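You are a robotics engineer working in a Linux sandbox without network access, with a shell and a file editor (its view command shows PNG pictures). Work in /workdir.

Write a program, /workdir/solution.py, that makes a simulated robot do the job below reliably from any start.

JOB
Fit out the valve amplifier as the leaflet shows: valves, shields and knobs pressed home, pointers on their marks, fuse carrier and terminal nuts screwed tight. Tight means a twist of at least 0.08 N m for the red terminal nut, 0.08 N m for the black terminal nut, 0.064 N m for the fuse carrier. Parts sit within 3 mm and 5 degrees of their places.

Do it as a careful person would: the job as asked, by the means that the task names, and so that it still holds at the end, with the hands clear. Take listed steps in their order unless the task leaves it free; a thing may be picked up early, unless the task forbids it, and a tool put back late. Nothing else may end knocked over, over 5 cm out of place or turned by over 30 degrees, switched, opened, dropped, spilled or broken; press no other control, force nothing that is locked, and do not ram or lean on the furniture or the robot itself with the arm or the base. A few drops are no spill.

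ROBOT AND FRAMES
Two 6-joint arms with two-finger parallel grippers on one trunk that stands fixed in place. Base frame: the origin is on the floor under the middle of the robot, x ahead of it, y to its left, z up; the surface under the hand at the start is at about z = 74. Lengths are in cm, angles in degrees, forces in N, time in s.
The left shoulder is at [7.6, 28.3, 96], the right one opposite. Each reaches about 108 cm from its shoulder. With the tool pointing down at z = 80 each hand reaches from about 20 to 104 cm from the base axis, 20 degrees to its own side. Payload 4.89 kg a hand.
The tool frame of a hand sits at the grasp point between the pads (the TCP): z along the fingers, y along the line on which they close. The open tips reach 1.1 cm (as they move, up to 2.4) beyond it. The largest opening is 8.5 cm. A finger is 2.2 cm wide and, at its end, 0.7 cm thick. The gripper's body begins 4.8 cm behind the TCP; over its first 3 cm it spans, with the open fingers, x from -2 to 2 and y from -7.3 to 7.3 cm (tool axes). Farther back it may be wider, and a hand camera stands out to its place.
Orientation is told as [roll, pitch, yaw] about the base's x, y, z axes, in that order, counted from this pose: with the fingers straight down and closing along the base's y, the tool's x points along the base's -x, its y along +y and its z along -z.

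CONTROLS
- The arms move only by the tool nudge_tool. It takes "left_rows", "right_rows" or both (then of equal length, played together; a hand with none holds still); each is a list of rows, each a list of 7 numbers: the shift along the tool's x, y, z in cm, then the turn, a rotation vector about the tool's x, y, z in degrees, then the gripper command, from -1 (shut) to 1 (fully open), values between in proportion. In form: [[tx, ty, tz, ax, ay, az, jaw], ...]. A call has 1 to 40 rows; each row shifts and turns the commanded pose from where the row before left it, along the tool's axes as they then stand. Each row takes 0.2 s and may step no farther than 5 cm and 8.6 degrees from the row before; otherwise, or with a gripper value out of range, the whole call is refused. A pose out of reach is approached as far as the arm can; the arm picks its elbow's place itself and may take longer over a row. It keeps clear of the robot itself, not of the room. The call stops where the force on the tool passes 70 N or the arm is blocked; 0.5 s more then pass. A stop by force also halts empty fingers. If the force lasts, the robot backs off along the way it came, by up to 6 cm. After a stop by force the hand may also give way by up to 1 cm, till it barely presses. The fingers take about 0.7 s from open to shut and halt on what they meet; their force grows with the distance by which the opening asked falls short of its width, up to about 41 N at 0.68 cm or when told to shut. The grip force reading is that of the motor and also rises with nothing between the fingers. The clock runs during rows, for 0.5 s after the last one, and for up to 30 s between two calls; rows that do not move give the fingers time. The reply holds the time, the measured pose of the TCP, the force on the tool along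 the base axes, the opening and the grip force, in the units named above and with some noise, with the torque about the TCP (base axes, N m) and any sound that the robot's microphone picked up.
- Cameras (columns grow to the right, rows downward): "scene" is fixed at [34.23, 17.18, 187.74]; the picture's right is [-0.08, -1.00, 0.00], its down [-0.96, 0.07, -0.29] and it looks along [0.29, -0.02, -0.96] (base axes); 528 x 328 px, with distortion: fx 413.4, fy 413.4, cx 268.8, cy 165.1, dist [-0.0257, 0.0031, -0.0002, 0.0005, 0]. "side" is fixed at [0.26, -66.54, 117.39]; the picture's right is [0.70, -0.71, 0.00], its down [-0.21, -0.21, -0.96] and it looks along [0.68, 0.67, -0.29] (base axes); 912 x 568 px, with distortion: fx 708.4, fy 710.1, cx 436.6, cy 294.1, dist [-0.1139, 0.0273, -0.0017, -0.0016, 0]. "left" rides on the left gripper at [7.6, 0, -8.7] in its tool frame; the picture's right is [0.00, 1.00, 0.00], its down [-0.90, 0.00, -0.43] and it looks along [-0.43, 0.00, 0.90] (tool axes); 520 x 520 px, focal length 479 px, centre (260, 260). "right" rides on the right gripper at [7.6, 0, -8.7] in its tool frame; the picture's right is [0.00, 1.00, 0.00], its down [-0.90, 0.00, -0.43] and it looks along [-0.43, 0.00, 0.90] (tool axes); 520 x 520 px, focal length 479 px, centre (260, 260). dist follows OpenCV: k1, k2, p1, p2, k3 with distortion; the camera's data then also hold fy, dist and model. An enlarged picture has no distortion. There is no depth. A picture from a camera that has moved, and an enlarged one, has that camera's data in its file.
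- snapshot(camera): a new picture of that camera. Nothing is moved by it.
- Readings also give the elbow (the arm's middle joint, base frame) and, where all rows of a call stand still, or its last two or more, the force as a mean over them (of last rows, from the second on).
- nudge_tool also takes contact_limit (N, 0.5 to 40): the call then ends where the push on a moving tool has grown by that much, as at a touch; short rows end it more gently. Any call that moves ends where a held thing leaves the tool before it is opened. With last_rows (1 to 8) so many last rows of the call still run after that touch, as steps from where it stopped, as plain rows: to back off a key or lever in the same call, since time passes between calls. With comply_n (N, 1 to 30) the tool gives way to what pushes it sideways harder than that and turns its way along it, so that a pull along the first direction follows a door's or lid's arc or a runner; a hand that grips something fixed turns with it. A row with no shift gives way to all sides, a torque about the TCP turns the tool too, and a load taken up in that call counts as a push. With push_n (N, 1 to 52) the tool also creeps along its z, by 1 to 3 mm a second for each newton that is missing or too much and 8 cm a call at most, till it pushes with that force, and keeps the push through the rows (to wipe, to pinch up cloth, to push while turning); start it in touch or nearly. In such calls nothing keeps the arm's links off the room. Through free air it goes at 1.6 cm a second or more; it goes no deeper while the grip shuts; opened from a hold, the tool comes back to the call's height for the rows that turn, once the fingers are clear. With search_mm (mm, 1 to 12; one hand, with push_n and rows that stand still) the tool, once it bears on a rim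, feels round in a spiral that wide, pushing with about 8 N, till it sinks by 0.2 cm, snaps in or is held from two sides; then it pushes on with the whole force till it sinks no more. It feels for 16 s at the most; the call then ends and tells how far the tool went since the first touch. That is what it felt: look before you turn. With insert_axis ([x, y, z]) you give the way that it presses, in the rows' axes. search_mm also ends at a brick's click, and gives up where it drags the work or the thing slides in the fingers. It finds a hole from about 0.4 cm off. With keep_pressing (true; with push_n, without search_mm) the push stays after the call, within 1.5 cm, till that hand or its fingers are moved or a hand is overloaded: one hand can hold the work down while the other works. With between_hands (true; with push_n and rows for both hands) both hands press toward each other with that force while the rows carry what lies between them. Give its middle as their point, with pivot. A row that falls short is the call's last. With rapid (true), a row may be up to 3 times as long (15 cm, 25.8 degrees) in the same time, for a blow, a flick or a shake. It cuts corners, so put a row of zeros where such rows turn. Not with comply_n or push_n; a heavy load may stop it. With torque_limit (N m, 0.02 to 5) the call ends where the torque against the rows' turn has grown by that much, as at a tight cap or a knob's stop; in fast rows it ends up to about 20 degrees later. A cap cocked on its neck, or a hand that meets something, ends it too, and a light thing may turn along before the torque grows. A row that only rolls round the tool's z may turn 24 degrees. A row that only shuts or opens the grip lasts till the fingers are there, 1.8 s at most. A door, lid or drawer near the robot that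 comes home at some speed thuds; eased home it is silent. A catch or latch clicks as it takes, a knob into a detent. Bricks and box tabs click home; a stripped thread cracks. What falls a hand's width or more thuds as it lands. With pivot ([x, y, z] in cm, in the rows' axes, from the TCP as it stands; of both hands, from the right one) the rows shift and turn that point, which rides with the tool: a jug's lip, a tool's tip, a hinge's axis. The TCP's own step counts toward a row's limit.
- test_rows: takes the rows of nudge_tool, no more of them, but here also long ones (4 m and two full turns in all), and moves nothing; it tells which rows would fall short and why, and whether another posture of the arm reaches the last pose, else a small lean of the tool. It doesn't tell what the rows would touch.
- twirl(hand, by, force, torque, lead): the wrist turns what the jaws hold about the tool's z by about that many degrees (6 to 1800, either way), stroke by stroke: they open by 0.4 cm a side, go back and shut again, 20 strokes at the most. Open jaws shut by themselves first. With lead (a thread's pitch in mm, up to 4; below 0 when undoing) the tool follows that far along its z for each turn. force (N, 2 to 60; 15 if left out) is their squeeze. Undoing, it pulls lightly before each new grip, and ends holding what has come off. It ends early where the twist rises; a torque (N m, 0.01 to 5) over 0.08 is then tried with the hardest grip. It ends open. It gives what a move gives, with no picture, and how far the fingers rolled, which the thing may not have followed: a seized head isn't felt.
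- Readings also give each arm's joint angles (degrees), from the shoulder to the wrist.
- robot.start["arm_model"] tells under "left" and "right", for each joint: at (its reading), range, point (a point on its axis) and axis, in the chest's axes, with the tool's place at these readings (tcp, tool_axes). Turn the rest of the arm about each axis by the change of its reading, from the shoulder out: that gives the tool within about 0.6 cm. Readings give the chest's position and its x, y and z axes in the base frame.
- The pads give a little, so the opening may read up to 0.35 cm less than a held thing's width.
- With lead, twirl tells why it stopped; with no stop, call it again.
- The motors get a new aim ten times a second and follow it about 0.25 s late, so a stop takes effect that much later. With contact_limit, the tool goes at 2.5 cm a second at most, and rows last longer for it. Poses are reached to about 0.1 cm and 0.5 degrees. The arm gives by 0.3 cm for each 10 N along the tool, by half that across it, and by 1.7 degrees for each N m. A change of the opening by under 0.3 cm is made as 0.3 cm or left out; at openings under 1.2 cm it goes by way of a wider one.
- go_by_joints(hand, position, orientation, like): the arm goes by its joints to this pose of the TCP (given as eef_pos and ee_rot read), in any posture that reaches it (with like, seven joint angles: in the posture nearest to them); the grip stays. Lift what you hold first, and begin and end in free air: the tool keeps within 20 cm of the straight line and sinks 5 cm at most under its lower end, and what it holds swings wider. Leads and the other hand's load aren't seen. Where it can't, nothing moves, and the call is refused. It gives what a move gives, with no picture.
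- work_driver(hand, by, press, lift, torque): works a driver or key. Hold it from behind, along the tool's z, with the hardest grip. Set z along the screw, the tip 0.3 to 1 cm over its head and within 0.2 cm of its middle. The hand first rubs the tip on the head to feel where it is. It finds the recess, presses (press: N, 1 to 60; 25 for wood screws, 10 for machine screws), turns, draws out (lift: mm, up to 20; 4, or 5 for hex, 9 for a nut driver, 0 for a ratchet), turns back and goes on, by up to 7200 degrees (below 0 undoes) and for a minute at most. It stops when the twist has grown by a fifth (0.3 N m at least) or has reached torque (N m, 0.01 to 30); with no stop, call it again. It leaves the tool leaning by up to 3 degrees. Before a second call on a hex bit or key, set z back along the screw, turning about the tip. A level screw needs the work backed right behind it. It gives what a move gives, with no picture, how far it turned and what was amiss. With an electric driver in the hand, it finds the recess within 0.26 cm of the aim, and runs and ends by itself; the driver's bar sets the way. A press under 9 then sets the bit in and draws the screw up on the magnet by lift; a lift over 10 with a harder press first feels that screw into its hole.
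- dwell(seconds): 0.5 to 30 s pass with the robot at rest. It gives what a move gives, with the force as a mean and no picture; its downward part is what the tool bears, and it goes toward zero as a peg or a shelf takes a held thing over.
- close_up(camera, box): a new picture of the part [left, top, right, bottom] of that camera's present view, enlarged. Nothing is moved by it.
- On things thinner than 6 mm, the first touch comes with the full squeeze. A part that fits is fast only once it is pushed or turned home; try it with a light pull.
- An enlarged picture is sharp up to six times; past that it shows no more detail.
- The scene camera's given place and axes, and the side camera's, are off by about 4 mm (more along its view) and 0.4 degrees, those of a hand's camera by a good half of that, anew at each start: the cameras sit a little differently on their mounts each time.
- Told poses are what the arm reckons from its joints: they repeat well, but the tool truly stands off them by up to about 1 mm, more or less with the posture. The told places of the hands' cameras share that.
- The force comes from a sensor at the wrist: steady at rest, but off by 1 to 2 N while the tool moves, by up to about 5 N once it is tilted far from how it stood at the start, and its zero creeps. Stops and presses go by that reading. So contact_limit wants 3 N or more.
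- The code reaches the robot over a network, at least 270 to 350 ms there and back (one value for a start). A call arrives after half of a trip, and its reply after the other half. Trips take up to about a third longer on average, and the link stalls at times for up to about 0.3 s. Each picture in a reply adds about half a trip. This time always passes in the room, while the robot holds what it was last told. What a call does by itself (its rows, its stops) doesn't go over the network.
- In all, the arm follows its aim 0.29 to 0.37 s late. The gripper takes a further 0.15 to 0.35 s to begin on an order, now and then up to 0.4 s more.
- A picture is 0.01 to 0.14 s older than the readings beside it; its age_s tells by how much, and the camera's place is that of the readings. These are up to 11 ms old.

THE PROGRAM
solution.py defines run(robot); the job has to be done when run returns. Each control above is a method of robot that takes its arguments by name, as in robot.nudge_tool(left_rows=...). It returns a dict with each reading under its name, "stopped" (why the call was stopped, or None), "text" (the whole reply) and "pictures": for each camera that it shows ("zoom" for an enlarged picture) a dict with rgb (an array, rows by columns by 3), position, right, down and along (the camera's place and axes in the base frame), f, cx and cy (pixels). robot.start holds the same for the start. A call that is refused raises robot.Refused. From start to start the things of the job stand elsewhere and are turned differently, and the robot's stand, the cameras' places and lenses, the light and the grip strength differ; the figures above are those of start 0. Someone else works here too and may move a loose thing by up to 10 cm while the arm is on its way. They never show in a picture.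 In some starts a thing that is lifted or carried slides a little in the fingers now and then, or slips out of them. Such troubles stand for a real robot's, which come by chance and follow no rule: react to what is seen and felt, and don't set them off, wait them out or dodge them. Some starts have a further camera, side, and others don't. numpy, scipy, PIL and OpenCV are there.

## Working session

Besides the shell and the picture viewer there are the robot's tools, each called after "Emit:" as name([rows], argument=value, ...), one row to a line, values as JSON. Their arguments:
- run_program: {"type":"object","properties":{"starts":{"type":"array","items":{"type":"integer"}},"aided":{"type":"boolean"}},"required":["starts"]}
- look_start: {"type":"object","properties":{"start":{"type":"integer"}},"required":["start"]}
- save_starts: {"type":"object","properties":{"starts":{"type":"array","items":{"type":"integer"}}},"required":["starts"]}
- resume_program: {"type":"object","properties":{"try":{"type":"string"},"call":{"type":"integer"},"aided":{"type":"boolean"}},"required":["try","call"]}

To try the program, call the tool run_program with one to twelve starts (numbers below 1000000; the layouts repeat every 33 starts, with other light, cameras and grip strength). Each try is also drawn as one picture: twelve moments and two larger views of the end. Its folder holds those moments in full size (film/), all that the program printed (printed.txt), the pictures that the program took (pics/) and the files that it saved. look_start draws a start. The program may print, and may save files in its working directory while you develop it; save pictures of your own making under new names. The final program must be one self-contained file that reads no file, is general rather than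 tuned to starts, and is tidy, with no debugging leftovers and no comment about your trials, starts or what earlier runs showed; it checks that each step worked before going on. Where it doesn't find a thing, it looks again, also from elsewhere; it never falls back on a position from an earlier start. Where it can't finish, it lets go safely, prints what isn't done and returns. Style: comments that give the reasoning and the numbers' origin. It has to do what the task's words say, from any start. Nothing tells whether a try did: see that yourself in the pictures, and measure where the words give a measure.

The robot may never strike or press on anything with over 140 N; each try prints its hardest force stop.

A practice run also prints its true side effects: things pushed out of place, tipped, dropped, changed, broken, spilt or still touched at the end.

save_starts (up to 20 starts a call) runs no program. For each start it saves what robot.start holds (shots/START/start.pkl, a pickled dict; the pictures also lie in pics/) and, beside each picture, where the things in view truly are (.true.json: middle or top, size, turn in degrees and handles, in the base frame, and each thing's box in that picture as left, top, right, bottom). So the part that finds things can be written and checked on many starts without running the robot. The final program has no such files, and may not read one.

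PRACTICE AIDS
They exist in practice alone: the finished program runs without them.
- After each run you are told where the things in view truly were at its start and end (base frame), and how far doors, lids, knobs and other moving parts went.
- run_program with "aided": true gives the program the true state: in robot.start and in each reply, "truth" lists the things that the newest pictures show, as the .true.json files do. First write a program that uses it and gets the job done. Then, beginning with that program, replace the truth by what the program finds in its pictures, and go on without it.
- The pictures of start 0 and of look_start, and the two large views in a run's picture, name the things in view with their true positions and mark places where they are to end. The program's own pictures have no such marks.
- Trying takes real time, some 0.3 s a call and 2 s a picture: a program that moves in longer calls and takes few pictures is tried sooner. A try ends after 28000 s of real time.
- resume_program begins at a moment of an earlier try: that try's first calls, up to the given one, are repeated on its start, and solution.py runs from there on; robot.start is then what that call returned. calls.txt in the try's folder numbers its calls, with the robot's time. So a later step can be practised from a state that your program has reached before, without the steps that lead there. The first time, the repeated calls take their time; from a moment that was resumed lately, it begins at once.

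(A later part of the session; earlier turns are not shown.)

```bash
cd /workdir && cat src/55_colours.py src/60_finding.py
```

```text
# ----------------------------------------------------------------------------
# Colours
# ----------------------------------------------------------------------------

# Brightness, warmth (red over blue) and greenness, all as logarithms, measured in
# the hand cameras' pictures with their cast taken out. Shade only lowers the first.
GROUND_HUES = np.array([(0, 0, 0), (0, 0.44, 0.03), (-0.57, -0.02, 0.17), (0.08, 0.19, 0)])
# Warmth and greenness of each material, and how far each scatters.
CHROMAS = {"wood": (0.44, 0.03, 0.08, 0.035), "mat": (-0.02, 0.17, 0.06, 0.04),
           "mat's edge": (0.21, 0.1, 0.09, 0.035), "deck": (0.19, 0, 0.05, 0.025),
           "grey": (0.03, -0.035, 0.1, 0.04), "red": (1.06, -0.46, 0.25, 0.1),
           "brown": (0.72, -0.18, 0.17, 0.06)}


def hues(view):
    r, g, b = np.moveaxis(cv2.GaussianBlur(view.colour, (0, 0), 0.8)[::2, ::2], -1, 0)
    return np.dstack([(r + g + b) / 3, r - b, g - (r + b) / 2])


def colour_cast(views):
    """What one camera and the light add to all hues, from the bench's known colours."""
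    return np.median(np.vstack([(hues(view) - GROUND_HUES[view.ground])[view.ground > 0][::7]
                                for view in views]), 0)


def classify(view, cast):
    """Gives the view its tints: how much each pixel looks like each of TINTS. A last
    channel tells where that means anything, which is in front of a known ground."""
    light, warmth, greenness = np.moveaxis(hues(view) - cast, -1, 0)
    odds = {name: np.exp(-((warmth - w) / dw) ** 2 / 2 - ((greenness - g) / dg) ** 2 / 2)
            for name, (w, g, dw, dg) in CHROMAS.items()}
    odds["deck"] *= view.ground == GROUNDS.index("deck")
    odds["strange"] = np.full(light.shape, np.exp(-4.5 ** 2 / 2))
    total = sum(odds.values())
    tints = {name: a / total for name, a in odds.items()}
    tints["dark"] = tints["grey"] * np.clip(0.7 - (light + 0.3) / 0.6, 0.3, 1)
    tints["steel"] = tints["grey"] * np.clip((light + 0.9) / 0.5, 0.1, 1)
    # Glass mirrors what is round it, so an anode may be no more than darker than the ground.
    darker = np.clip((GROUND_HUES[view.ground, 0] - light - 0.25) / 0.4, 0, 0.8)
    tints["dim"] = np.maximum(tints["dark"], darker * (1 - tints["strange"]))
    known = view.ground > 0
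    view.tints = np.dstack([tints[name] * known for name in TINTS] + [known]).astype(np.float32)


def tints_at(views, points):
    """The mean tints at these points over the views that show them; the last
    channel is the number of those views."""
    total = np.zeros(points.shape[:-1] + (len(TINTS) + 1,))
    for view in views:
        shown = view.shows(points)
        if shown.any():
            total[shown] += sample(view.tints, view.project(points[shown])[0] / 2)
    total[..., :-1] /= total[..., -1:] + 0.1
    return total
# ----------------------------------------------------------------------------
# Finding the bench
# ----------------------------------------------------------------------------

def find_board(views):
    """The bench frame to about a centimetre, from the green mat's outline: the
    mat is green but for the chassis and racks, and the table round it is not.
    Gives the frame and a score from 0 to 1."""
    xy = grid(np.arange(-25, 18, 2.1), np.arange(-46, 47, 2.7))
    marks = np.column_stack([xy, ground_height(xy)])
    green = within(xy, GREEN_MAT) & (marks[:, 2] == MAT)
    weights = np.where(green, 1 / green.sum(), -1 / (~green).sum())
    greenness = []
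    for view in views:
        r, g, b = np.moveaxis(view.colour, -1, 0)
        greenness.append(np.clip((np.minimum(g - r, g - b) + 0.03) / 0.12, 0, 1))

    def score(guesses):
        x, y, yaw = guesses.T
        points = place(level_frame(x, y, TABLE_HEIGHT, yaw), marks)
        seen = []
        for view, image in zip(views, greenness):
            pixels = view.project(points)[0]
            seen.append(sample(image, pixels) * view.frames(pixels))
        return np.max(seen, 0) @ weights

    guesses = grid(np.arange(50, 106, 5), np.arange(-40, 41, 5), np.arange(-36, 37, 12))
    guesses = guesses[np.argsort(-score(guesses))[:6]]
    guesses, scores = climb(score, guesses, (2.5, 2.5, 5), rounds=9)
    x, y, yaw = guesses[scores.argmax()]
    return level_frame(x, y, TABLE_HEIGHT, yaw), scores.max()


def find_sockets(bench, views):
    """Corrects the bench frame to a few millimetres by the sockets' dark holes in
    their white rings. Gives the mean contrast between the two."""
    sockets = POWERS + PREAMPS
    circle = heading(middles(8) * 360)
    marks = np.array([[a.x, a.y, DECK + a.shape.length] + share * a.shape.radius * circle
                      for share in (0.25, 0.78) for a in sockets]).reshape(-1, 3)
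    for view in views:
        view.expect(bench.furniture())
    shown = [view.shows(place(bench.frame, marks)).reshape(2, -1).all(0) for view in views]

    def score(guesses):
        x, y, yaw = guesses.T
        points = place(level_frame(x, y, TABLE_HEIGHT, yaw), marks)
        total = 0
        for view, seen in zip(views, shown):
            hole, ring = np.split(sample(view.colour[..., 1], view.project(points)[0]), 2, -1)
            total = total + np.clip(ring - hole, -0.5, 0.7) @ seen
        return total / max(np.sum(shown), 40)

    steps = np.arange(-2.8, 2.9, 0.4)
    guesses = [*bench.frame.p[:2], bearing(bench.frame.R[:, 0])] + grid(steps, steps, (-2, 0, 2))
    guesses, scores = climb(score, guesses[np.argsort(-score(guesses))[:2]], (0.3, 0.3, 1))
    x, y, yaw = guesses[scores.argmax()]
    bench.frame = level_frame(x, y, TABLE_HEIGHT, yaw)
    return scores.max()


def straight_edge(start, end, spacing):
    """Points along a line, and their tangents."""
    start, end = np.array(start, float), np.array(end, float)
    shares = middles(max(3, round(length(end - start) / spacing)))[:, None]
    return start + shares * (end - start), np.tile(unit(end - start), (len(shares), 1))


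def board_lines():
    """The outlines of the mat and of the racks' tops, in the bench frame."""
    lines = []
    for (x0, x1), (y0, y1), (_, z) in [GREEN_MAT, *RACKS]:
        corners = [(x0, y0, z), (x1, y0, z), (x1, y1, z), (x0, y1, z)]
        lines += [straight_edge(corners[k - 1], corners[k], 1.5) for k in range(4)]
    return map(np.concatenate, zip(*lines))


def bench_outlines(bench, view, seats, with_board=False):
    """The edges of these seats that the view should show: points and tangents."""
    outlines = [seat.shape.edges(bench.foot_of(seat), bench.frame.R[:, 2], view.camera.p)
                for seat in seats]
    if with_board:
        points, tangents = board_lines()
        outlines.append((place(bench.frame, points), tangents @ bench.frame.R.T, points[:, 2] > 0))
    points, tangents, seen = map(np.concatenate, zip(*outlines))
    seen &= view.shows(points)
    return points[seen], tangents[seen]


def coarse_shift(view, points, tangents, reach):
    """The shift of the camera across its view that lays the edges best on the picture's."""
    steps = np.linspace(-reach, reach, 15)
    shifts = grid(steps, steps, [0]) @ view.camera.R.T
    return shifts[crispness(view, points - shifts[:, None], tangents, reach / 8).sum(-1).argmax()]


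def calibrate(bench, views):
    """Fits the bench frame and the mounts of the hands' cameras together to the
    bench's edges. Seen from several sides they can't stand in for each other.
    Gives the mounts."""
    # The leeways are the data sheet's: the bench, each mount, each posture's own error.
    leeway = [2, 2, 0.3, 1e-4, 1e-4, 0.05] + 2 * ([0.2] * 3 + [0.004] * 3) + [0.05] * 3 * len(views)
    drift = np.zeros(len(leeway))
    for k, view in enumerate(views):
        view.expect(bench.furniture())
        points, tangents = bench_outlines(bench, view, SEATS)
        if len(points) > 100:
            drift[18 + 3 * k:21 + 3 * k] = coarse_shift(view, points, tangents, 1.1)
    # The board's edges run in close pairs, so they join in only once the fit is near.
    for reach, with_board in ((0.25, False), (0.3, False), (0.25, False), (0.25, True),
                              (0.15, True), (0.1, True), (0.1, True)):
        mounts = {hand: moved(IDENTITY, drift[6 * k + 6:6 * k + 12], np.zeros(3))
                  for k, hand in enumerate(HANDS)}
        found, jacobian = [], []
        for k, view in enumerate(views):
            own, mount = slice(18 + 3 * k, 21 + 3 * k), 6 + 6 * HANDS.index(view.source)
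            view.camera = shifted(compose(view.told, mounts[view.source]), drift[own])
            points, tangents = bench_outlines(bench, view, SEATS, with_board)
            if len(points) > (10 if with_board else 100):
                found.append(find_edges(view, points, tangents, reach))
                block = np.zeros((len(points), len(leeway)))
                block[:, :6] = slopes(found[-1], bench.frame.p)
                block[:, mount:mount + 6] = -slopes(found[-1], view.camera.p) @ np.kron(np.eye(2), view.camera.R)
                block[:, own] = -found[-1].normals
                jacobian.append(block)
        if not found:
            raise Trouble("the chassis is in none of the hands' pictures")
        step = robust_step(np.vstack(jacobian), found, 0.5 * reach, drift, leeway)
        bench.frame = moved(bench.frame, step[:6], bench.frame.p)
        drift += step
    return mounts, support(found)


def find_leaflet(bench, views):
    """The leaflet's frame, from its base sheet's outline: bare wood shows just outside
    it in some view, and in none just inside. The views must expect no leaflet."""
    def outline(grow):
        w = LEAFLET_HALF_WIDTH + grow
        corners = [(LEAFLET_DEPTH - 4, w, 0), (-grow, w, 0), (-grow, -w, 0), (LEAFLET_DEPTH - 4, -w, 0)]
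        return np.vstack([a + middles(10)[:, None] * np.subtract(b, a) for a, b in zip(corners, corners[1:])])

    marks = np.array([outline(grow) for grow in (0.3, 1.2, -0.3, -1.2)]).reshape(-1, 3)
    cells = grid(np.arange(8, 34, 0.25), np.arange(-36, 36, 0.25), [0])
    wood = np.max([tints_at([view], bench.at(*cells.T))[:, TINTS.index("wood")] for view in views], 0)
    wood = wood.reshape(104, -1).astype(np.float32)

    def score(guesses):
        x, y, yaw = guesses.T
        points = place(level_frame(x, y, 0, yaw), marks)
        outside, inside = np.split(sample(wood, (points - cells[0])[..., 1::-1] / 0.25), 2, -1)
        return (outside - inside).mean(-1)

    guesses = grid(np.arange(12, 20), np.arange(-9, 10), np.arange(-9, 10, 3))
    guesses, scores = climb(score, guesses[np.argsort(-score(guesses))[:3]], (0.5, 0.5, 1.5))
    x, y, yaw = guesses[scores.argmax()]
    return compose(bench.frame, level_frame(x, y, 0, yaw)), scores.max()


def find_cloths(bench, views):
    """Heaps of whatever else lies on the table: the space that has a strange colour
    in all views, and slopes no more steeply than a crumpled cloth does."""
    ranges = [np.arange(*TABLE[0]), np.arange(*TABLE[1]), np.arange(0.5, 18)]
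    cells = grid(*ranges).reshape(*map(len, ranges), 3)
    low = tints_at(views, bench.at(*np.moveaxis(cells[:, :, 1], -1, 0)))[..., TINTS.index("strange")]
    patches, count = ndimage.label(ndimage.binary_opening(low > 0.5, np.ones((2, 2))))
    heaps = []
    for k in range(1, count + 1):
        patch = ndimage.binary_fill_holes(patches == k)
        if patch.sum() > 20:
            filled = patch[..., None] & (ranges[2] < 1.5 + 1.6 * ndimage.distance_transform_edt(patch)[..., None])
            tints = tints_at(views, bench.at(*cells[filled].T))
            filled[filled] = (tints[:, TINTS.index("strange")] > 0.5) | (tints[:, -1] < 0.5)
            near = ndimage.find_objects(ndimage.binary_dilation(patch, iterations=8).astype(int))[0]
            heaps.append(Heap(bench.frame, cells[near][0, 0, 0], filled[near]))
    return heaps
```

```bash
cd /workdir && cat src/65_parts.py
```

```text
# ----------------------------------------------------------------------------
# Finding the parts
# ----------------------------------------------------------------------------

LEAST_MERIT, CLOSE_MERIT, SURE_MERIT = 0.25, 0.33, 0.45


def part_edges(part, views, reach):
    found = []
    for view in views:
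        points, tangents, seen = part.shape.edges(part.pose.p, part.axis, view.camera.p)
        seen = seen & view.shows(points)
        if seen.sum() > 5:
            found.append(find_edges(view, points[seen], tangents[seen], reach))
    return found


def fitted(part, views, leeway, axes=np.eye(3), reaches=(0.4, 0.3, 0.2, 0.12)):
    """The part moved onto its edges in the views, and their support. It has so much
    leeway along these axes (cm) and about them (radians)."""
    basis, drift = np.kron(np.eye(2), axes), np.zeros(6)
    for reach in reaches:
        found = part_edges(part, views, reach)
        if not found:
            return part, 0.0
        jacobian = np.vstack([slopes(edges, part.middle) for edges in found]) @ basis
        step = robust_step(jacobian, found, reach / 2, drift, leeway)
        drift += step
        part = replace(part, pose=moved(part.pose, basis @ step, part.middle))
    return part, support(part_edges(part, views, 0.12))


def poses_of(shape, guesses):
    """Poses from rows of: the middle, and the axis at any length."""
    axes = unit(guesses[:, 3:])
    return Pose(guesses[:, :3] - axes * shape.length / 2, axes_about(axes))


def float_height(bench, shape, poses):
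    """How far a part so placed is above the ground."""
    s = np.linspace(0, shape.length, 9)
    axis = poses.R[..., 2]
    points = bench.local(poses.p[:, None] + s[:, None] * axis[:, None])
    radii = np.array([shape.radius_at(a) for a in s]) * length(axis[:, None, :2])
    in_hole = (length(points[:, :1, :2] - RACK_HOLES[:, :2]) < 0.4).any(-1) & (axis[:, 2] > 0.97)
    return (points[..., 2] - radii - ground_height(points)).min(-1) + in_hole * shape.sections[0].s1


def likeness(bench, shape, poses, views):
    """How well the tints agree with a part so placed, 1 at best, less for floating or sinking."""
    tints = tints_at(views, place(poses, shape.inside))
    agree = np.take_along_axis(tints, shape.inside_tints[None, :, None], -1)[..., 0].mean(-1)
    return agree - 0.3 * np.maximum(np.abs(float_height(bench, shape, poses)) - 0.15, 0)


def outline_score(shape, poses, views, width):
    """The share of a part's edges that have an edge of the pictures within `width`."""
    total, count = 0, 3
    for view in views:
        points, tangents, seen = (a[:, ::2] for a in shape.edges(poses.p, poses.R[..., 2], view.camera.p))
        seen = seen & view.shows(points)
        total = total + (crispness(view, points, tangents, width) * seen).sum(-1)
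        count = count + seen.sum(-1)
    return total / count


def thinned(points, spacing):
    """The numbers of those points that keep this far from all earlier ones."""
    left, kept = np.arange(len(points)), []
    while len(left):
        kept.append(left[0])
        left = left[length(points[left] - points[left[0]]) > spacing]
    return np.array(kept, int)


def spots(bench, views, around=None, radius=np.inf):
    """Points just above the ground where the tints say that something is."""
    xy = grid(np.arange(*TABLE[0], 0.4), np.arange(*TABLE[1], 0.4))
    xy = xy[(length(xy[:, None] - RACK_HOLES[:, :2]) > RACK_HOLES[:, 3] + 0.5).all(-1)]
    points = bench.at(*xy.T, ground_height(xy) + 1.1)
    if around is not None:
        points = points[length((points - around)[:, :2]) < radius]
    tints = tints_at(views, points)
    strength = np.maximum(tints[:, [TINTS.index(a) for a in ("grey", "red", "brown")]].sum(-1),
                          0.7 * tints[:, TINTS.index("dim")])
    points = points[np.argsort(-strength)[:min((strength > 0.3).sum(), 5000)]]
    return points[thinned(points, 0.7)]


def resting_guesses(bench, shape, places):
    """For each place, the ways in which a shape can stand there or lie across it."""
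    axes = np.vstack([UP, -UP, heading(middles(24) * 360)])
    guesses = np.dstack(np.broadcast_arrays(*places.T[..., None], *axes.T)).reshape(-1, 6)
    guesses[:, 2] -= float_height(bench, shape, poses_of(shape, guesses))
    return guesses.reshape(len(places), len(axes), 6)


def nearest_views(views, point, count):
    """The views that show the point in most detail."""
    return sorted((view for view in views if view.shows(point)),
                  key=lambda view: length(view.camera.p - point) / view.f)[:count]


def best_fit(bench, shape, guesses, views):
    """The best fit that these guesses lead to, as (merit, part). The best guess that
    stands, the best on its head and a few that lie each get their chance."""
    def score(rows):
        poses = poses_of(shape, rows)
        return outline_score(shape, poses, views, 0.15) + likeness(bench, shape, poses, views)

    guesses = guesses[np.argsort(-score(guesses))]
    lying = guesses[np.abs(guesses[:, 5]) < 0.5]
    guesses = np.vstack([guesses[guesses[:, 5] > 0.5][:1], guesses[guesses[:, 5] < -0.5][:1],
                         lying[thinned(lying[:, 3:], 0.45)[:4]]])
    lies = np.abs(guesses[:, None, 5:]) < 0.5
    spread = np.where(lies, [0.25, 0.25, 0.1, 0.12, 0.12, 0.01 * shape.length], [0.25, 0.25, 0.05, 0, 0, 0])
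    guesses, scores = climb(score, guesses, spread, rounds=4, tries=20)
    fits = [fitted(Part(shape, Pose(*pose)), views, [0.5] * 3 + [0.3] * 3, reaches=(0.3, 0.2, 0.12))
            for pose in zip(*poses_of(shape, guesses[scores > scores.max() - 0.3]))]
    return max(((merit(bench, part, views, edges), part) for part, edges in fits), key=lambda a: a[0])


def candidates(bench, shape, views, places, count):
    """The shape fitted at the places whose tints suit it best, as (merit, part)."""
    guesses = resting_guesses(bench, shape, places)
    scores = likeness(bench, shape, poses_of(shape, guesses.reshape(-1, 6)), views).reshape(len(places), -1)
    rankings = [(np.s_[:], scores.max(1), count)]
    if shape.large:
        # A standing valve shows little of its tints from above, so its outline counts too.
        standing = np.where(scores[:, 0] > 0.3, scores[:, 0], 0)
        if standing.any():
            poses = poses_of(shape, guesses[standing > 0, 0])
            standing[standing > 0] += 3 * outline_score(shape, poses, views, 0.35)
        rankings.append((np.s_[:1], standing, 4))
    found = []
    for ways, ranking, count in rankings:
        order = np.argsort(-ranking)
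        for k in order[thinned(places[order], 0.8 + shape.radius)[:count]]:
            if ranking[k] > 0.3:
                near = (length(places - places[k]) < 1.3)[:, None] & (scores[:, ways] > scores[k, ways].max() - 0.5)
                found.append(best_fit(bench, shape, guesses[:, ways][near], nearest_views(views, places[k], 4)))
    return found


def in_racks(bench, shape, views):
    """The shape fitted in each rack hole that is made for it, as (merit, part)."""
    plug, found = shape.sections[0], []
    for x, y, z, radius in RACK_HOLES:
        part = Part(shape, Pose(bench.at(x, y, z - plug.s1), bench.frame.R))
        if 0 < radius - plug.r0 < 0.2 and plug.s1 < shape.length - 1.2:
            near = nearest_views(views, part.middle, 4)
            part, edges = fitted(part, near, [0.1] * 3 + [0.03] * 3, reaches=(0.25, 0.15))
            found.append((merit(bench, part, near, edges), part))
    return found


def merit(bench, part, views, edges):
    """How sure it is that the part is there. The edges count most."""
    return edges * (0.4 + 0.6 * max(likeness(bench, part.shape, stack([part.pose]), views)[0], 0))


def overlap(part, solids):
    core = np.linspace(part.pose.p, part.top, 12)[1:-1]
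    return min(clearance(solids, *part.spheres()), clearance(solids, core, 0.25)) < -0.45


def find_parts(bench, views, wanted, around=None, radius=np.inf):
    """Looks for these shapes wherever no known part lies. Large shapes come first,
    since a small one can pass for a piece of them. Of each size the sure finds come
    first, which leaves fewer places to try for the rest."""
    wanted, found = list(wanted), []
    places = spots(bench, views, around, radius)
    for large, least in itertools.product((True, False), (SURE_MERIT, LEAST_MERIT)):
        taken = [solid for part in bench.parts + found for solid in part.solids()]
        places = places[clearance(taken, places[:, None], 0) > 0.2]
        options = []
        for shape in dict.fromkeys(a for a in wanted if a.large == large):
            options += in_racks(bench, shape, views)
            if len(places):
                options += candidates(bench, shape, views, places, 4 + 2 * wanted.count(shape))
        for score, part in sorted(options, key=lambda a: -a[0]):
            if score > least and part.shape in wanted and not overlap(part, taken):
                wanted.remove(part.shape)
                found.append(part)
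                taken += part.solids()
    return found


def top_views(part, views):
    """The views that show the part's top face at a slant of 20 degrees or more."""
    return [view for view in views if view.shows(part.top) and angle(view.camera.p - part.top, part.axis) < 70]


def read_pointer(knob, views):
    """The knob with its x along its pointer, a bright bar on its top, and how
    clearly that shows, from 0 to 1."""
    rolls = knob.pose.R @ turn(np.arange(0, 360, 4)[:, None] * UP)
    marks = grid(np.linspace(0.25, 1.05, 6), (0, -0.25, 0.25), [POINTER_HEIGHT])
    contrast = 0
    for view in views:
        pixels = view.project(place(Pose(knob.pose.p, rolls), marks))[0]
        light = sample(view.colour, pixels).mean(-1).reshape(len(rolls), -1, 3)
        contrast = contrast + np.clip((light[..., 0] - light[..., 1:].max(-1)) / 0.4, 0, 1).mean(-1) / len(views)
    R = rolls[contrast.argmax()]
    # The bar's long edges give its direction. Its offset is left free, so that a
    # small error in the knob's place does not pass for a turn.
    marks = grid(np.linspace(0.25, 1.15, 16), (-POINTER_HALF_WIDTH, POINTER_HALF_WIDTH), [POINTER_HEIGHT])
    for _ in range(3):
        turns = []
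        for view in views:
            points = place(Pose(knob.pose.p, R), marks)
            edges = find_edges(view, points, np.tile(R[:, 0], (len(marks), 1)), 0.09)
            terms = np.column_stack([marks[:, 0], marks[:, 1] > 0, marks[:, 1] < 0])
            jacobian = dot(edges.normals, R[:, 1])[:, None] * terms
            turns.append(robust_step(jacobian, [edges], 0.03, np.zeros(3), [1, 0.3, 0.3])[0])
        R = R @ turn(np.degrees(np.mean(turns)) * UP)
    return replace(knob, pose=Pose(knob.pose.p, R)), contrast.max()


def top_mark(part, views):
    """How clearly what marks a knob's or a shield's top shows there; a half if it can't be seen."""
    views = top_views(part, views)
    if not views or part.shape not in (KNOB, SHIELD):
        return 0.5
    if part.shape is KNOB:
        return read_pointer(part, views)[1]
    rim = heading(middles(24) * 360) @ part.pose.R.T
    return support([find_edges(view, part.top + SHIELD_HOLE * rim, np.cross(part.axis, rim), 0.15)
                    for view in views], 0.07)


def measured(bench, part, views):
    """The part as close views show it, and its merit. From afar a stubby part may
    have been taken to lie any way round, and a shield's ends look alike."""
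    options = [fitted(part, views, [0.5] * 3 + [0.3] * 3)[0]]
    if not part.shape.large:
        guesses = resting_guesses(bench, part.shape, part.middle[None])[0]
        options.append(best_fit(bench, part.shape, guesses, views)[1])
    rated = []
    for guess in options + [a.flipped() for a in options]:
        guess, edges = fitted(guess, views, [0.3] * 3 + [0.2] * 3, reaches=(0.3, 0.2, 0.12))
        score = merit(bench, guess, views, edges)
        rated.append((score + 0.5 * top_mark(guess, views), score, guess))
    _, score, part = max(rated, key=lambda a: a[0])
    if angle(part.axis, UP) < 4:
        # It stands on its foot, so it is as upright as the bench is level.
        part = replace(part, pose=swung(part.pose, UP, part.middle))
    if part.shape is KNOB and top_views(part, views):
        part = read_pointer(part, top_views(part, views))[0]
    return part, score


def way_up_is_clear(part, views):
    return part.shape not in (KNOB, SHIELD) or top_mark(part, views) > 0.58


def in_hand(held, view):
    """The held part, in the tool frame, as the hand's camera shows it. The pads keep
    it in their middle plane, but in that it may have slid and turned."""
    shape, tool = held.shape, view.tool

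    def posed(slides):
        x, z, pitch = slides.T
        return compose(tool, compose(Pose(np.column_stack([x, 0 * x, z]), turn(pitch[:, None] * Y)), held.pose))

    def score(slides):
        return outline_score(shape, posed(slides), [view], 0.12) - 0.03 * length(slides * [1, 1, 0.1])

    slides = grid(*[np.linspace(-1.5, 1.5, 11)] * 2, np.linspace(-24, 24, 7))
    slides, _ = climb(score, slides[np.argsort(-score(slides))[:4]], (0.15, 0.15, 4), rounds=4, tries=20)
    # One picture tells the distance poorly, so the part counts as where it was
    # gripped, within a millimetre, unless another place suits clearly better.
    part, edges = fitted(Part(shape, compose(tool, held.pose)), [view],
                         [0.08, 0.08, 0.08, 0.01, 0.04, 0.01], tool.R, (0.2, 0.15, 0.1))
    edges += 0.05
    for pose in zip(*posed(slides)):
        other, its_edges = fitted(Part(shape, Pose(*pose)), [view],
                                  [0.3, 0.08, 0.3, 0.01, 0.15, 0.01], tool.R, (0.2, 0.15, 0.1))
        if its_edges > edges:
            part, edges = other, its_edges
    if edges < LEAST_MERIT:
        raise Trouble(f"the {shape.name} can't be made out between the fingers")
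    if shape is KNOB:
        part = read_pointer(part, [view])[0]
    return Part(shape, compose(inverse(tool), part.pose))


def on_seat(bench, step, seat, views):
    """The step's part as the views show it on this seat, at whatever height, or None."""
    home = bench.home(step, seat)
    fits = [fitted(Part(step.shape, shifted(home, height * UP)), views,
                   [0.05, 0.05, 0.3, 0.03, 0.03, 0.01], reaches=(0.2, 0.15, 0.1))
            for height in np.arange(0, step.rim - step.home + 0.2, 0.25)]
    part, edges = max(fits, key=lambda fit: fit[1])
    if edges < SURE_MERIT:
        return None
    if step.shape is KNOB and top_views(part, views):
        part = read_pointer(part, top_views(part, views))[0]
    return part
```

```bash
cd /workdir && cat src/70_arms.py
```

```text
# ----------------------------------------------------------------------------
# Moving the arms
# ----------------------------------------------------------------------------

# Per row: a little under the 5 cm and 8.6 degrees that nudge_tool allows.
FREE_STEP, CARRY_STEP, NEAR_STEP, TURN_STEP = 4.7, 3.5, 2.0, 8.2
MAX_ROWS = 40
# Room kept on the way. The arm cuts corners and lags, by up to a centimetre.
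TRAVEL_ROOM = 1.6
# The growth of the force that counts as a touch; the sensor is off by 2 N on the move.
TOUCH = 4.5

# Where an idle hand waits: off the table's front corner, out of the other one's way.
PARKED = {hand: Pose(np.array([33, SIDE[hand] * 58, TABLE_HEIGHT + 30]), tool_axes(0, 0, 0)) for hand in HANDS}

# Directions from which a camera may look at a place: up to 66 degrees off the vertical.
LOOKOUTS = np.array([UP] + [
    np.cos(np.radians(lean)) * UP + np.sin(np.radians(lean)) * heading(a)
    for lean in (11, 22, 33, 44, 55, 66) for a in middles(min(lean // 2 + 1, 20)) * 360])


def line(start, end):
    """The straight path between two poses, as a function of 0..1."""
    about = turn_between(start.R, end.R)
    return lambda t: Pose(start.p + t[:, None] * (end.p - start.p), start.R @ turn(t[:, None] * about))


def joint_path(hand, poses):
    """The path through these poses that is straight in the joints, so that it
    stays within reach and within the joints' ranges."""
    joints = posture(hand, stack(poses)).joints
    way = np.append(0, np.cumsum(length(np.diff(joints, axis=0) * [1, 1, 1, 0.4, 0.4, 0.2]) + 1e-6))
    return lambda t: tool_pose(hand, np.stack([np.interp(t * way[-1], way, q) for q in joints.T], -1))


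def paced(path, step):
    """Poses along a path, a row apart, with a gentle start and end."""
    t = np.linspace(0, 1, 301)
    poses = path(t)
    effort = np.maximum(length(np.diff(poses.p, axis=0)) / step,
                        length(turn_between(poses.R[:-1], poses.R[1:])) / TURN_STEP)
    effort = np.append(0, np.cumsum(effort + 1e-9))
    for count in itertools.count(1):
        pace = np.minimum(1, 0.4 * np.minimum(np.arange(count) + 1, count - np.arange(count)))
        if pace.sum() >= effort[-1]:
            return path(np.interp(np.cumsum(pace) * effort[-1] / pace.sum(), effort, t))


def inward(hand, point):
    """The level direction from a point to the arm's shoulder."""
    return unit((SHOULDER * [1, SIDE[hand], 1] - point) * [1, 1, 0])


def raised(hand, pose, height):
    """The pose lifted to this height, and drawn towards the shoulder as far as it
    must be to stay within reach."""
    p = pose.p + max(height - pose.p[2], 0) * UP + np.arange(0, 30, 0.5)[:, None] * inward(hand, pose.p)
    reached = posture(hand, Pose(p, np.broadcast_to(pose.R, (len(p), 3, 3)))).slack > -1
    return Pose(p[reached.argmax()], pose.R) if reached.any() else pose


class Link:
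    """The robot's controls and its newest readings."""

    def __init__(self, robot):
        self.robot, self.reading = robot, robot.start

    def call(self, control, **arguments):
        try:
            reply = getattr(self.robot, control)(**arguments)
        except self.robot.Refused as refusal:
            raise Trouble(f"{control} was refused: {refusal}") from None
        if "left_eef_pos" in reply:
            self.reading = reply
        return reply


class Arm:
    def __init__(self, hand, link, bench):
        self.hand, self.link, self.bench = hand, link, bench
        self.other = None
        self.asked_opening = FULL_OPENING
        self.held, self.held_width = None, 0.0
        self.mount = IDENTITY  # how the camera sits against its told place

    def read(self, name):
        return np.array(self.link.reading[f"{self.hand}_{name}"], float)

    @property
    def pose(self):
        return Pose(self.read("eef_pos"), tool_axes(*self.read("ee_rot")))

    @property
    def opening(self):
        return float(np.clip(self.read("grip_width"), 0, FULL_OPENING))

    def solids(self):
        return arm_solids(self.hand, self.pose, self.opening)

    def obstacles(self, but=()):
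        return self.bench.obstacles(but) + self.bench.cloths + self.other.solids()

    def room(self, poses, obstacles, opening=None, with_load=True):
        """For each pose, the least gap between the obstacles and the arm, the
        hand and what it carries; -1 if it is out of reach."""
        centres, radii = hand_spheres(opening or (self.opening if self.held else self.asked_opening))
        if self.held and with_load:
            load, load_radii = self.held.spheres()
            centres, radii = np.vstack([centres, load]), np.append(radii, load_radii)
        arm_centres, arm_radii = arm_spheres(self.hand, poses)
        gap = clearance(obstacles, np.concatenate([place(poses, centres), arm_centres], -2),
                        np.append(radii, arm_radii))
        return np.where(posture(self.hand, poses).slack > -5, gap, -1)

    def rows(self, poses):
        """Rows from the present pose through these."""
        here = self.pose
        p, R = np.vstack([here.p, poses.p]), np.concatenate([here.R[None], poses.R])
        shifts = (np.diff(p, axis=0)[:, None] @ R[:-1])[:, 0]
        return [self.row(*step) for step in zip(shifts, turn_between(R[:-1], R[1:]))]

    def row(self, shift=(0, 0, 0), about=(0, 0, 0)):
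        jaw = np.clip(2 * self.asked_opening / FULL_OPENING - 1, -1, 1)
        return [float(a) for a in (*shift, *about, jaw)]

    def nudge(self, rows, **options):
        for first in range(0, len(rows), MAX_ROWS):
            reply = self.link.call("nudge_tool", **{self.hand + "_rows": rows[first:first + MAX_ROWS]},
                                   **options)
            if reply["stopped"]:
                break
        return reply

    def follow(self, path, step):
        """Runs along a path through free air, and checks that it got there."""
        poses = paced(path, step)
        reply = self.nudge(self.rows(poses) + [self.row()])
        self.check_grip()
        if reply["stopped"]:
            raise Trouble(f"the {self.hand} arm was stopped on its way: {reply['stopped']}")
        if length(self.pose.p - poses.p[-1]) > 1.5:
            raise Trouble(f"the {self.hand} arm fell short of where it was sent")

    def move(self, goal, step=NEAR_STEP):
        self.follow(line(self.pose, goal), step)

    def settle(self, goal):
        """Takes out what is left of a move's error, to a third of a millimetre."""
        for _ in range(3):
            if length(self.pose.p - goal.p) < 0.03 and length(turn_between(self.pose.R, goal.R)) < 0.3:
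                return
            self.nudge(self.rows(paced(line(self.pose, goal), NEAR_STEP)) + [self.row()])

    def feel(self, goal, step):
        """Goes straight to the goal unless it touches something first; tells whether it did."""
        reply = self.nudge(self.rows(paced(line(self.pose, goal), step)), contact_limit=TOUCH)
        self.check_grip()
        return bool(reply["stopped"])

    def push(self, force, **search):
        """Pushes straight down with this force."""
        reply = self.nudge([self.row()] * 8, push_n=force, insert_axis=list(map(float, -self.pose.R[2])), **search)
        self.check_grip()
        return reply

    def grip(self, opening):
        self.asked_opening = opening
        return self.nudge([self.row()])

    def take(self, part):
        """Notes a part that the fingers have shut on, and so drawn into their middle plane."""
        pose = swung(part.pose, unit(part.axis * [1, 0, 1]), part.middle)
        self.held, self.held_width = Part(part.shape, shifted(pose, -part.middle * Y)), self.opening

    def check_grip(self):
        if self.held and self.opening < 0.6 * self.held_width:
            raise Trouble(f"the {self.held.shape.name} has slipped out of the fingers")

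    def twirl(self, degrees, torque):
        """Turns what is between the fingers along its thread; tells whether the twist rose to this."""
        reply = self.link.call("twirl", hand=self.hand, by=degrees, force=15, torque=torque,
                               lead=float(np.sign(degrees)) * THREAD_PITCH)
        self.asked_opening = self.opening
        return "torque" in (reply["stopped"] or "")

    def in_the_open(self, pose, obstacles):
        """The pose, lifted straight up out of a narrow place if it is in one."""
        lifted = stack([raised(self.hand, pose, pose.p[2] + k) for k in range(12)])
        room = self.room(lifted, obstacles)
        room[np.minimum.accumulate(room) < min(room[0], 0.5) - 0.3] = -1
        return pick_out(lifted, np.minimum(room, TRAVEL_ROOM).argmax())

    def route(self, start, goal, obstacles):
        """The lowest free path between two poses, or None. A low path is short,
        and what may slip from the fingers on it does not fall far."""
        ends = self.room(stack([start, goal]), obstacles) - 0.15
        halfway = pick_out(joint_path(self.hand, [start, goal])(np.array([0.5])), 0)
        for height, back in ((0, 0), (8, 0), (13, 0), (18, 0), (23, 0), (18, 15), (29, 0),
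                             (29, 15), (36, 0), (36, 25), (45, 10)):
            height += TABLE_HEIGHT
            stops = [start, raised(self.hand, start, height), raised(self.hand, goal, height), goal]
            if back:
                stops.insert(2, raised(self.hand, shifted(halfway, -back * X), height))
            path = joint_path(self.hand, stops)
            poses = path(np.linspace(0, 1, 70))
            # Near its ends a path can't have more room than they have.
            wanted = np.minimum.reduce([np.full(70, TRAVEL_ROOM)] + [
                room + 0.15 * length(poses.p - end.p) for room, end in zip(ends, (start, goal))])
            if (self.room(poses, obstacles) >= wanted).all():
                return path
        return None

    def try_travel(self, goal):
        """Goes to the goal if there is a free way; tells whether there was. Narrow
        places are left and entered in moves of their own, which cut no corners."""
        obstacles = self.obstacles()
        start, end = (self.in_the_open(pose, obstacles) for pose in (self.pose, goal))
        path = self.route(start, end, obstacles)
        if path is not None:
            if length(start.p - self.pose.p) > 0.5:
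                self.move(start)
            self.follow(path, CARRY_STEP if self.held else FREE_STEP)
            if length(end.p - goal.p) > 0.5:
                self.settle(end)
                self.move(goal)
        return path is not None

    def travel(self, goal):
        if not self.try_travel(goal):
            raise Trouble(f"there is no free way for the {self.hand} arm")

    def park(self):
        if length(self.pose.p - PARKED[self.hand].p) > 5:
            self.travel(PARKED[self.hand])

    def look_at(self, target, distance, cost, facing=None):
        """Goes to the best free pose from which the camera looks at the target. `cost`
        rates the camera's places; 1 is worth as much as a 120 degree move."""
        rolls = np.arange(0, 360, 30)
        eyes = np.repeat(target + distance * LOOKOUTS, len(rolls), 0)
        axes = axes_about(unit(target - eyes), X) @ turn(np.tile(rolls, len(LOOKOUTS))[:, None] * UP)
        poses = compose(Pose(eyes, axes), inverse(CAMERA))
        there = posture(self.hand, poses)
        way = np.abs(there.joints - posture(self.hand, self.pose).joints).max(-1)
        costs = np.repeat(cost(target + distance * LOOKOUTS), len(rolls)) + way / 120
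        if facing is not None:
            costs += angle(axes[..., 1] * [1, 1, 0], facing) / 30
        order = [k for k in np.argsort(costs) if there.slack[k] > 2]
        obstacles = self.obstacles()
        for first in range(0, len(order), 30):
            batch = pick_out(poses, order[first:first + 30])
            free = self.room(batch, obstacles, FULL_OPENING) > TRAVEL_ROOM + 0.6
            if free.any() and self.try_travel(pick_out(batch, free.argmax())):
                return
        raise Trouble(f"the {self.hand} camera can't get near enough to look")

    def picture(self):
        view = View(self.link.call("snapshot", camera=self.hand)["pictures"][self.hand], self.hand, self.mount)
        view.reading = self.pose
        view.blockers = finger_solids(view.tool, self.opening) + self.other.solids()
        return view
```

```bash
cd /workdir && cat src/75_plans.py
```

```text
# ----------------------------------------------------------------------------
# Choosing how to take a part from one place to another
# ----------------------------------------------------------------------------

# A part is always held across its diameter, so its axis lies in the pads' plane. The
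# slant is the angle from the tool's z to the part's foot, towards the camera. With a
# slant of 45 degrees a lying part is picked up and stood upright with the hand
# leaning equally far, and the camera sees its foot.
Grips = namedtuple("Grips", "held width slant cost")
# `pick` and `put` are the tool's poses at the two ends, each with the pose from
# which the hand comes in. `goal` is where that leaves the part.
Stop = namedtuple("Stop", "tool above")
Plan = namedtuple("Plan", "cost hand pick put goal opening width slant")

# How finely grips are tried: the step of the roll about the part's axis, the depths of
# the part's axis behind the fingertips, and the room left between pad and part as the
# hand comes down. In a tight spot a pad may graze the part, which then rolls aside.
Search = namedtuple("Search", "roll_step depths rooms")
ROOMY = Search(15, (0.05, 0.3, 0.6, 1.0, 1.4, 1.9), (0.55, 0.3))
TIGHT = Search(6, (0.05, 0.25, 0.45, 0.7), (0.25, 0.1))
# The hand comes down on a part, and leaves it, from this far off.
APPROACH = 5.0
# Straight ahead and about halfway out, both arms can lean the hand any way.
EASY_PLACE = (50, 0)


@lru_cache
def grips_of(shape, search):
    """The ways to hold a shape. A grip is the better, the longer the line on which
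    the pads touch it, even if they are 1.5 mm off their aim."""
    s = np.arange(0.025, shape.length, 0.05)
    radii = np.array([shape.radius_at(a) for a in s])
    # Pins, domes and a nut's collar are no places to hold; a fuse's stem is, at a pinch.
    holdable = radii > (0 if shape is FUSE_CARRIER and search is TIGHT else min(0.85 * shape.radius, 1.4))
    heights = np.arange(shape.length - 0.15, 0, -0.6 if shape.length > 5 else -0.3)
    found = []
    for slant, height, depth in itertools.product(range(-135, 181, 15), heights, search.depths):
        R = turn((180 + slant) * Y)
        across, inward = np.abs((s - height) * R[0, 2]), depth - (s - height) * R[2, 2]
        # How far inside the pad's outline each point of the axis lies.
        inside = np.minimum.reduce([PAD_HALF_WIDTH - across, inward, PAD_LENGTH - inward])
        radius = radii[inside > -0.1].max()
        touched = (inside > 0.15) & (radii > radius - 0.06) & holdable
        held = Pose((tip_reach(2 * radius) - depth) * UP - height * R[:, 2], R)
        if touched.sum() > 5 and clearance(Part(shape, held).solids(), *hand_spheres(2 * radius + 0.5)) > 0.2:
            # A grip also suffers from being far off the middle, and from being at the pads' very edge.
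            cost = (1.2 * max(1 - 0.05 * touched.sum() / min(2.6, 0.75 * shape.length), 0)
                    + 0.2 * max(abs(s[touched].mean() - shape.length / 2) - 1.5, 0)
                    + 1.5 * max(min(0.8, 0.6 * radius) - inside[touched].max(), 0))
            found.append((held, round(2 * radius, 2), slant, cost))
    held, *rest = zip(*found)
    return Grips(stack(held), *map(np.array, rest))


@lru_cache
def padded_hand(width, room):
    """The hand's spheres with the fingers open, but reaching as far as when they shut
    on this width. They are enlarged by a margin that grows from nothing at the tips."""
    centres, radii = hand_spheres(width + 2 * room)
    centres = centres + (tip_reach(width) - tip_reach(width + 2 * room)) * UP
    behind_tips = tip_reach(width) - centres[:, 2]
    return centres, radii + min(0.8, 2.7 * room) * np.clip((behind_tips - 2) / 8, 0, 1)


class Planner:
    def __init__(self, bench):
        self.bench = bench
        self.failed = []  # picks that did not work, as poses of the tool

    def obstacles(self, hand, but):
        other = HANDS[1 - HANDS.index(hand)]
        return self.bench.obstacles(but) + arm_solids(other, PARKED[other], FULL_OPENING)

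    def rate(self, hand, tools, widths, room, obstacles):
        """The cost of each of these poses of the tool; infinite where it can't be."""
        slack = posture(hand, tools).slack
        lean = angle(tools.R[..., 2], -UP)
        costs = 0.6 * (lean / 60) ** 2 + np.clip(6 - slack, 0, 6) / 12
        costs[(slack < -1) | (lean > 80)] = np.inf
        for width in np.unique(widths):
            centres, radii = padded_hand(width, room)
            # The fingertips rule out most poses, so they are tried first.
            these, tips = (widths == width) & np.isfinite(costs), centres[:, 2] > tip_reach(width) - 1
            gap = clearance(obstacles, place(pick_out(tools, these), centres[tips]), radii[tips])
            costs[these] += np.where(gap > room / 6, 0, np.inf)
            these &= np.isfinite(costs)
            poses = pick_out(tools, these)
            arm_centres, arm_radii = arm_spheres(hand, poses)
            spheres = np.concatenate([place(poses, centres), arm_centres], -2), np.append(radii, arm_radii + 1)
            gap = clearance(obstacles, *spheres)
            # A cloth gives way, but it is better left alone.
            into_cloth = np.maximum(0.5 - clearance(self.bench.cloths, *spheres), 0)
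            costs[these] += np.where((gap > room / 6) & (into_cloth < 2.5),
                                     2 * np.maximum(0.45 - gap, 0) + 1.2 * into_cloth, np.inf)
        return costs

    def stop(self, hand, tool, part, width, room, obstacles, upright_only=False):
        """The stop at this pose of the tool, or None. The open hand must be able to
        come in past the part, and the part to leave with the hand: straight up if
        that can be, else along the fingers."""
        centres, radii = padded_hand(width, room)
        load, load_radii = part.spheres()
        for way in (UP, -tool.R[:, 2])[:1 if upright_only else 2]:
            wish = shifted(tool, APPROACH * way)
            above = raised(hand, shifted(wish, (tool.p[2] - wish.p[2]) * UP), wish.p[2])
            poses = line(tool, above)(np.linspace(0, 1, 6))
            gaps = clearance(obstacles, load + (poses.p - tool.p)[:, None], load_radii)
            if (length(above.p - wish.p) < 1.6 and gaps.min() > min(gaps[0], 0) - 0.15
                    and clearance(obstacles + part.solids(), place(poses, centres), radii).min() > 0):
                return Stop(tool, above)
        return None

    def transfer(self, part, goals, search=ROOMY, slants=range(-180, 181), keyed=False, but=()):
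        """The best plan that brings the part to one of the goals, which are pairs of a
        pose and a cost, or None. Unless it is keyed, it may roll about its axis."""
        grips = grips_of(part.shape, search)
        chosen = np.isin(grips.slant, slants)
        held, widths = pick_out(grips.held, chosen), grips.width[chosen]
        hold = inverse(Pose(held.p[:, None], held.R[:, None]))
        rolled = axes_about(part.axis) @ turn(np.arange(0, 360, search.roll_step)[:, None] * UP)
        picks = compose(Pose(part.pose.p, rolled), hold)
        own = np.repeat(grips.cost[chosen, None], len(rolled), 1)
        for tool in self.failed:
            own += 2 * ((length(picks.p - tool.p) < 1.5) & (dot(picks.R[..., 2], tool.R[:, 2]) > 0.98)
                        & (np.abs(dot(picks.R[..., 1], tool.R[:, 1])) > 0.9))
        if keyed:
            # The pointer stands out from a knob's side, so it should not lie under a pad.
            own += 1.5 * (np.abs(dot(picks.R[..., 1], part.pose.R[:, 0])) > 0.75)
        widths = np.broadcast_to(widths[:, None], own.shape)
        best, least = None, np.inf
        for room, hand in itertools.product(search.rooms, HANDS):
            obstacles = self.obstacles(hand, [part, *but])
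            taking = own + ROOMY.rooms[0] - room + self.rate(hand, picks, widths, room, obstacles)
            rows = np.nonzero(taking.min(1) < least)[0]
            for goal, goal_cost in goals if len(rows) else ():
                puts = compose(Pose(goal.p, goal.R @ part.pose.R.T @ rolled), pick_out(hold, rows))
                putting = goal_cost + self.rate(hand, puts, widths[rows], room, obstacles)
                costs = taking[rows][:, :, None] + putting[:, None]
                if keyed:
                    costs[:, ~np.eye(len(rolled), dtype=bool)] = np.inf
                costs = costs.reshape(len(rows), -1)
                for k in np.argsort(costs.min(1))[:12]:
                    if costs[k].min() >= least:
                        break
                    i, j = divmod(costs[k].argmin(), len(rolled))
                    width = widths[rows[k], 0]
                    pick = self.stop(hand, pick_out(picks, (rows[k], i)), part, width, room, obstacles)
                    put = pick and self.stop(hand, pick_out(puts, (k, j)), Part(part.shape, goal),
                                             width, room, obstacles, upright_only=True)
                    if put:
                        least = costs[k].min()
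                        best = Plan(least, hand, pick, put, goal, width + 2 * room, width,
                                    grips.slant[chosen][rows[k]])
        return best

    def onto_seat(self, part, step, seat):
        """A plan that takes the part straight to its seat, or None. A threaded one
        only has to be set on its thread; it can be taken afresh to turn it."""
        goal = shifted(self.bench.home(step, seat), THREAD_LENGTH * UP if step.torque else 0)
        knob = part.shape is KNOB
        return self.transfer(part, [(goal, 0)], slants=[0] if knob else range(61), keyed=knob)

    def from_above(self, part, width, height, rolls):
        """The best hand to come down on a standing part, with the fingertips at this
        height on it when they are this far apart, and its stop. It must be free to
        roll on by these angles. Beyond an upright hand's reach it may lean a little."""
        best, least = None, np.inf
        for hand, lean in itertools.product(HANDS, np.arange(0, 12, 1.5)):
            obstacles = self.obstacles(hand, [part, part.seat])
            axes = turn(lean * np.cross(UP, inward(hand, part.top))) @ tool_axes(0, 0, 0)
            axes = axes @ turn(np.arange(0, 360, 15)[:, None] * UP)
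            tools = Pose(part.pose.p + height * part.axis - tip_reach(width) * axes[..., 2], axes)
            costs = lean / 3 + self.rate(hand, tools, np.full(len(axes), width), 0.5 * (width > 0) + 0.05, obstacles)
            costs = np.mean([np.roll(costs, -roll // 15) for roll in rolls], 0)
            costs += np.abs(posture(hand, tools).joints[:, 5] - rolls[-1] / 2) / 400
            if costs.min() < least:
                tool = pick_out(tools, costs.argmin())
                best, least = (hand, Stop(tool, raised(hand, tool, tool.p[2] + APPROACH))), costs.min()
        if best is None:
            raise Trouble(f"no hand can get at the {part.shape.name} from above")
        return best

    def put_down(self, hand, held, width):
        """The best stop at which the part in this hand can be set down on the table."""
        obstacles, rolls = self.obstacles(hand, []), turn(np.arange(0, 360, 10)[:, None] * UP)
        best, least = None, np.inf
        for goal, goal_cost in self.resting_goals(held):
            tools = compose(Pose(goal.p, goal.R @ rolls), inverse(held.pose))
            # Set down from 3 mm up, a part comes to no harm, and the fingers may be just as far past it.
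            costs = goal_cost + self.rate(hand, shifted(tools, 0.3 * UP), np.full(len(rolls), width), 0.55, obstacles)
            if costs.min() < least:
                tool = pick_out(tools, costs.argmin())
                best, least = Stop(tool, shifted(tool, APPROACH * UP)), costs.min()
        if best is None:
            raise Trouble(f"the {held.shape.name} can't be set down as it is held")
        return best

    def free_place(self, part):
        """A level place in front of the board that both hands reach with ease, clear of other things."""
        span = part.shape.length / 2 + 2
        xy = grid(np.arange(TABLE[0][0] + span + 3, BOARD[0][0] - span, 1.5), np.arange(-36, 37, 3))
        points = self.bench.at(*xy.T, 0)
        others = [solid for other in self.bench.parts if other is not part for solid in other.solids()]
        crowding = 3 - clearance(others + self.bench.cloths, points[:, None] + UP, span + 3)
        return points[(crowding + length(points[:, :2] - EASY_PLACE) / 20).argmin()]

    def resting_goals(self, part):
        """Poses in which the part can rest at a free place. A stubby one should stand."""
        shape, spot = part.shape, self.free_place(part)
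        goals = [(Pose(spot, np.eye(3)), 0)] if shape.stubby else []
        for axis in heading(middles(8) * 360):
            foot = spot + shape.radius * UP - axis * shape.length / 2
            goals.append((Pose(foot, axes_about(axis)), 5 * shape.stubby))
        return goals

    def aside(self, part, but=()):
        """A plan that lays the part down where it can be taken in any way, or None."""
        goals = self.resting_goals(part)
        return self.transfer(part, goals, ROOMY, but=but) or self.transfer(part, goals, TIGHT, but=but)

    def next_move(self, part, step, seat):
        """The plan to carry out next, and whether it ends on the seat: a detour by
        way of a free place pays if the straight way needs a very poor grip."""
        straight = self.onto_seat(part, step, seat)
        if straight and straight.cost < 2.6:
            return straight, True
        aside = self.aside(part)
        if straight and aside:
            before, part.pose = part.pose, aside.goal
            onward = self.onto_seat(part, step, seat)
            part.pose = before
            if not onward or aside.cost + onward.cost + 0.8 > straight.cost:
                aside = None
        return (aside, False) if aside else (straight, True)

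    def in_the_way(self, part):
        """A loose neighbour that keeps the hand from this part and can be taken away."""
        def nearness(other):
            return clearance(other.solids(), *part.spheres()) + length(other.middle - part.middle) / 10

        for other in sorted((a for a in self.bench.loose() if a is not part), key=nearness)[:3]:
            if self.aside(part, but=[other]) and self.aside(other):
                return other
        return None
```

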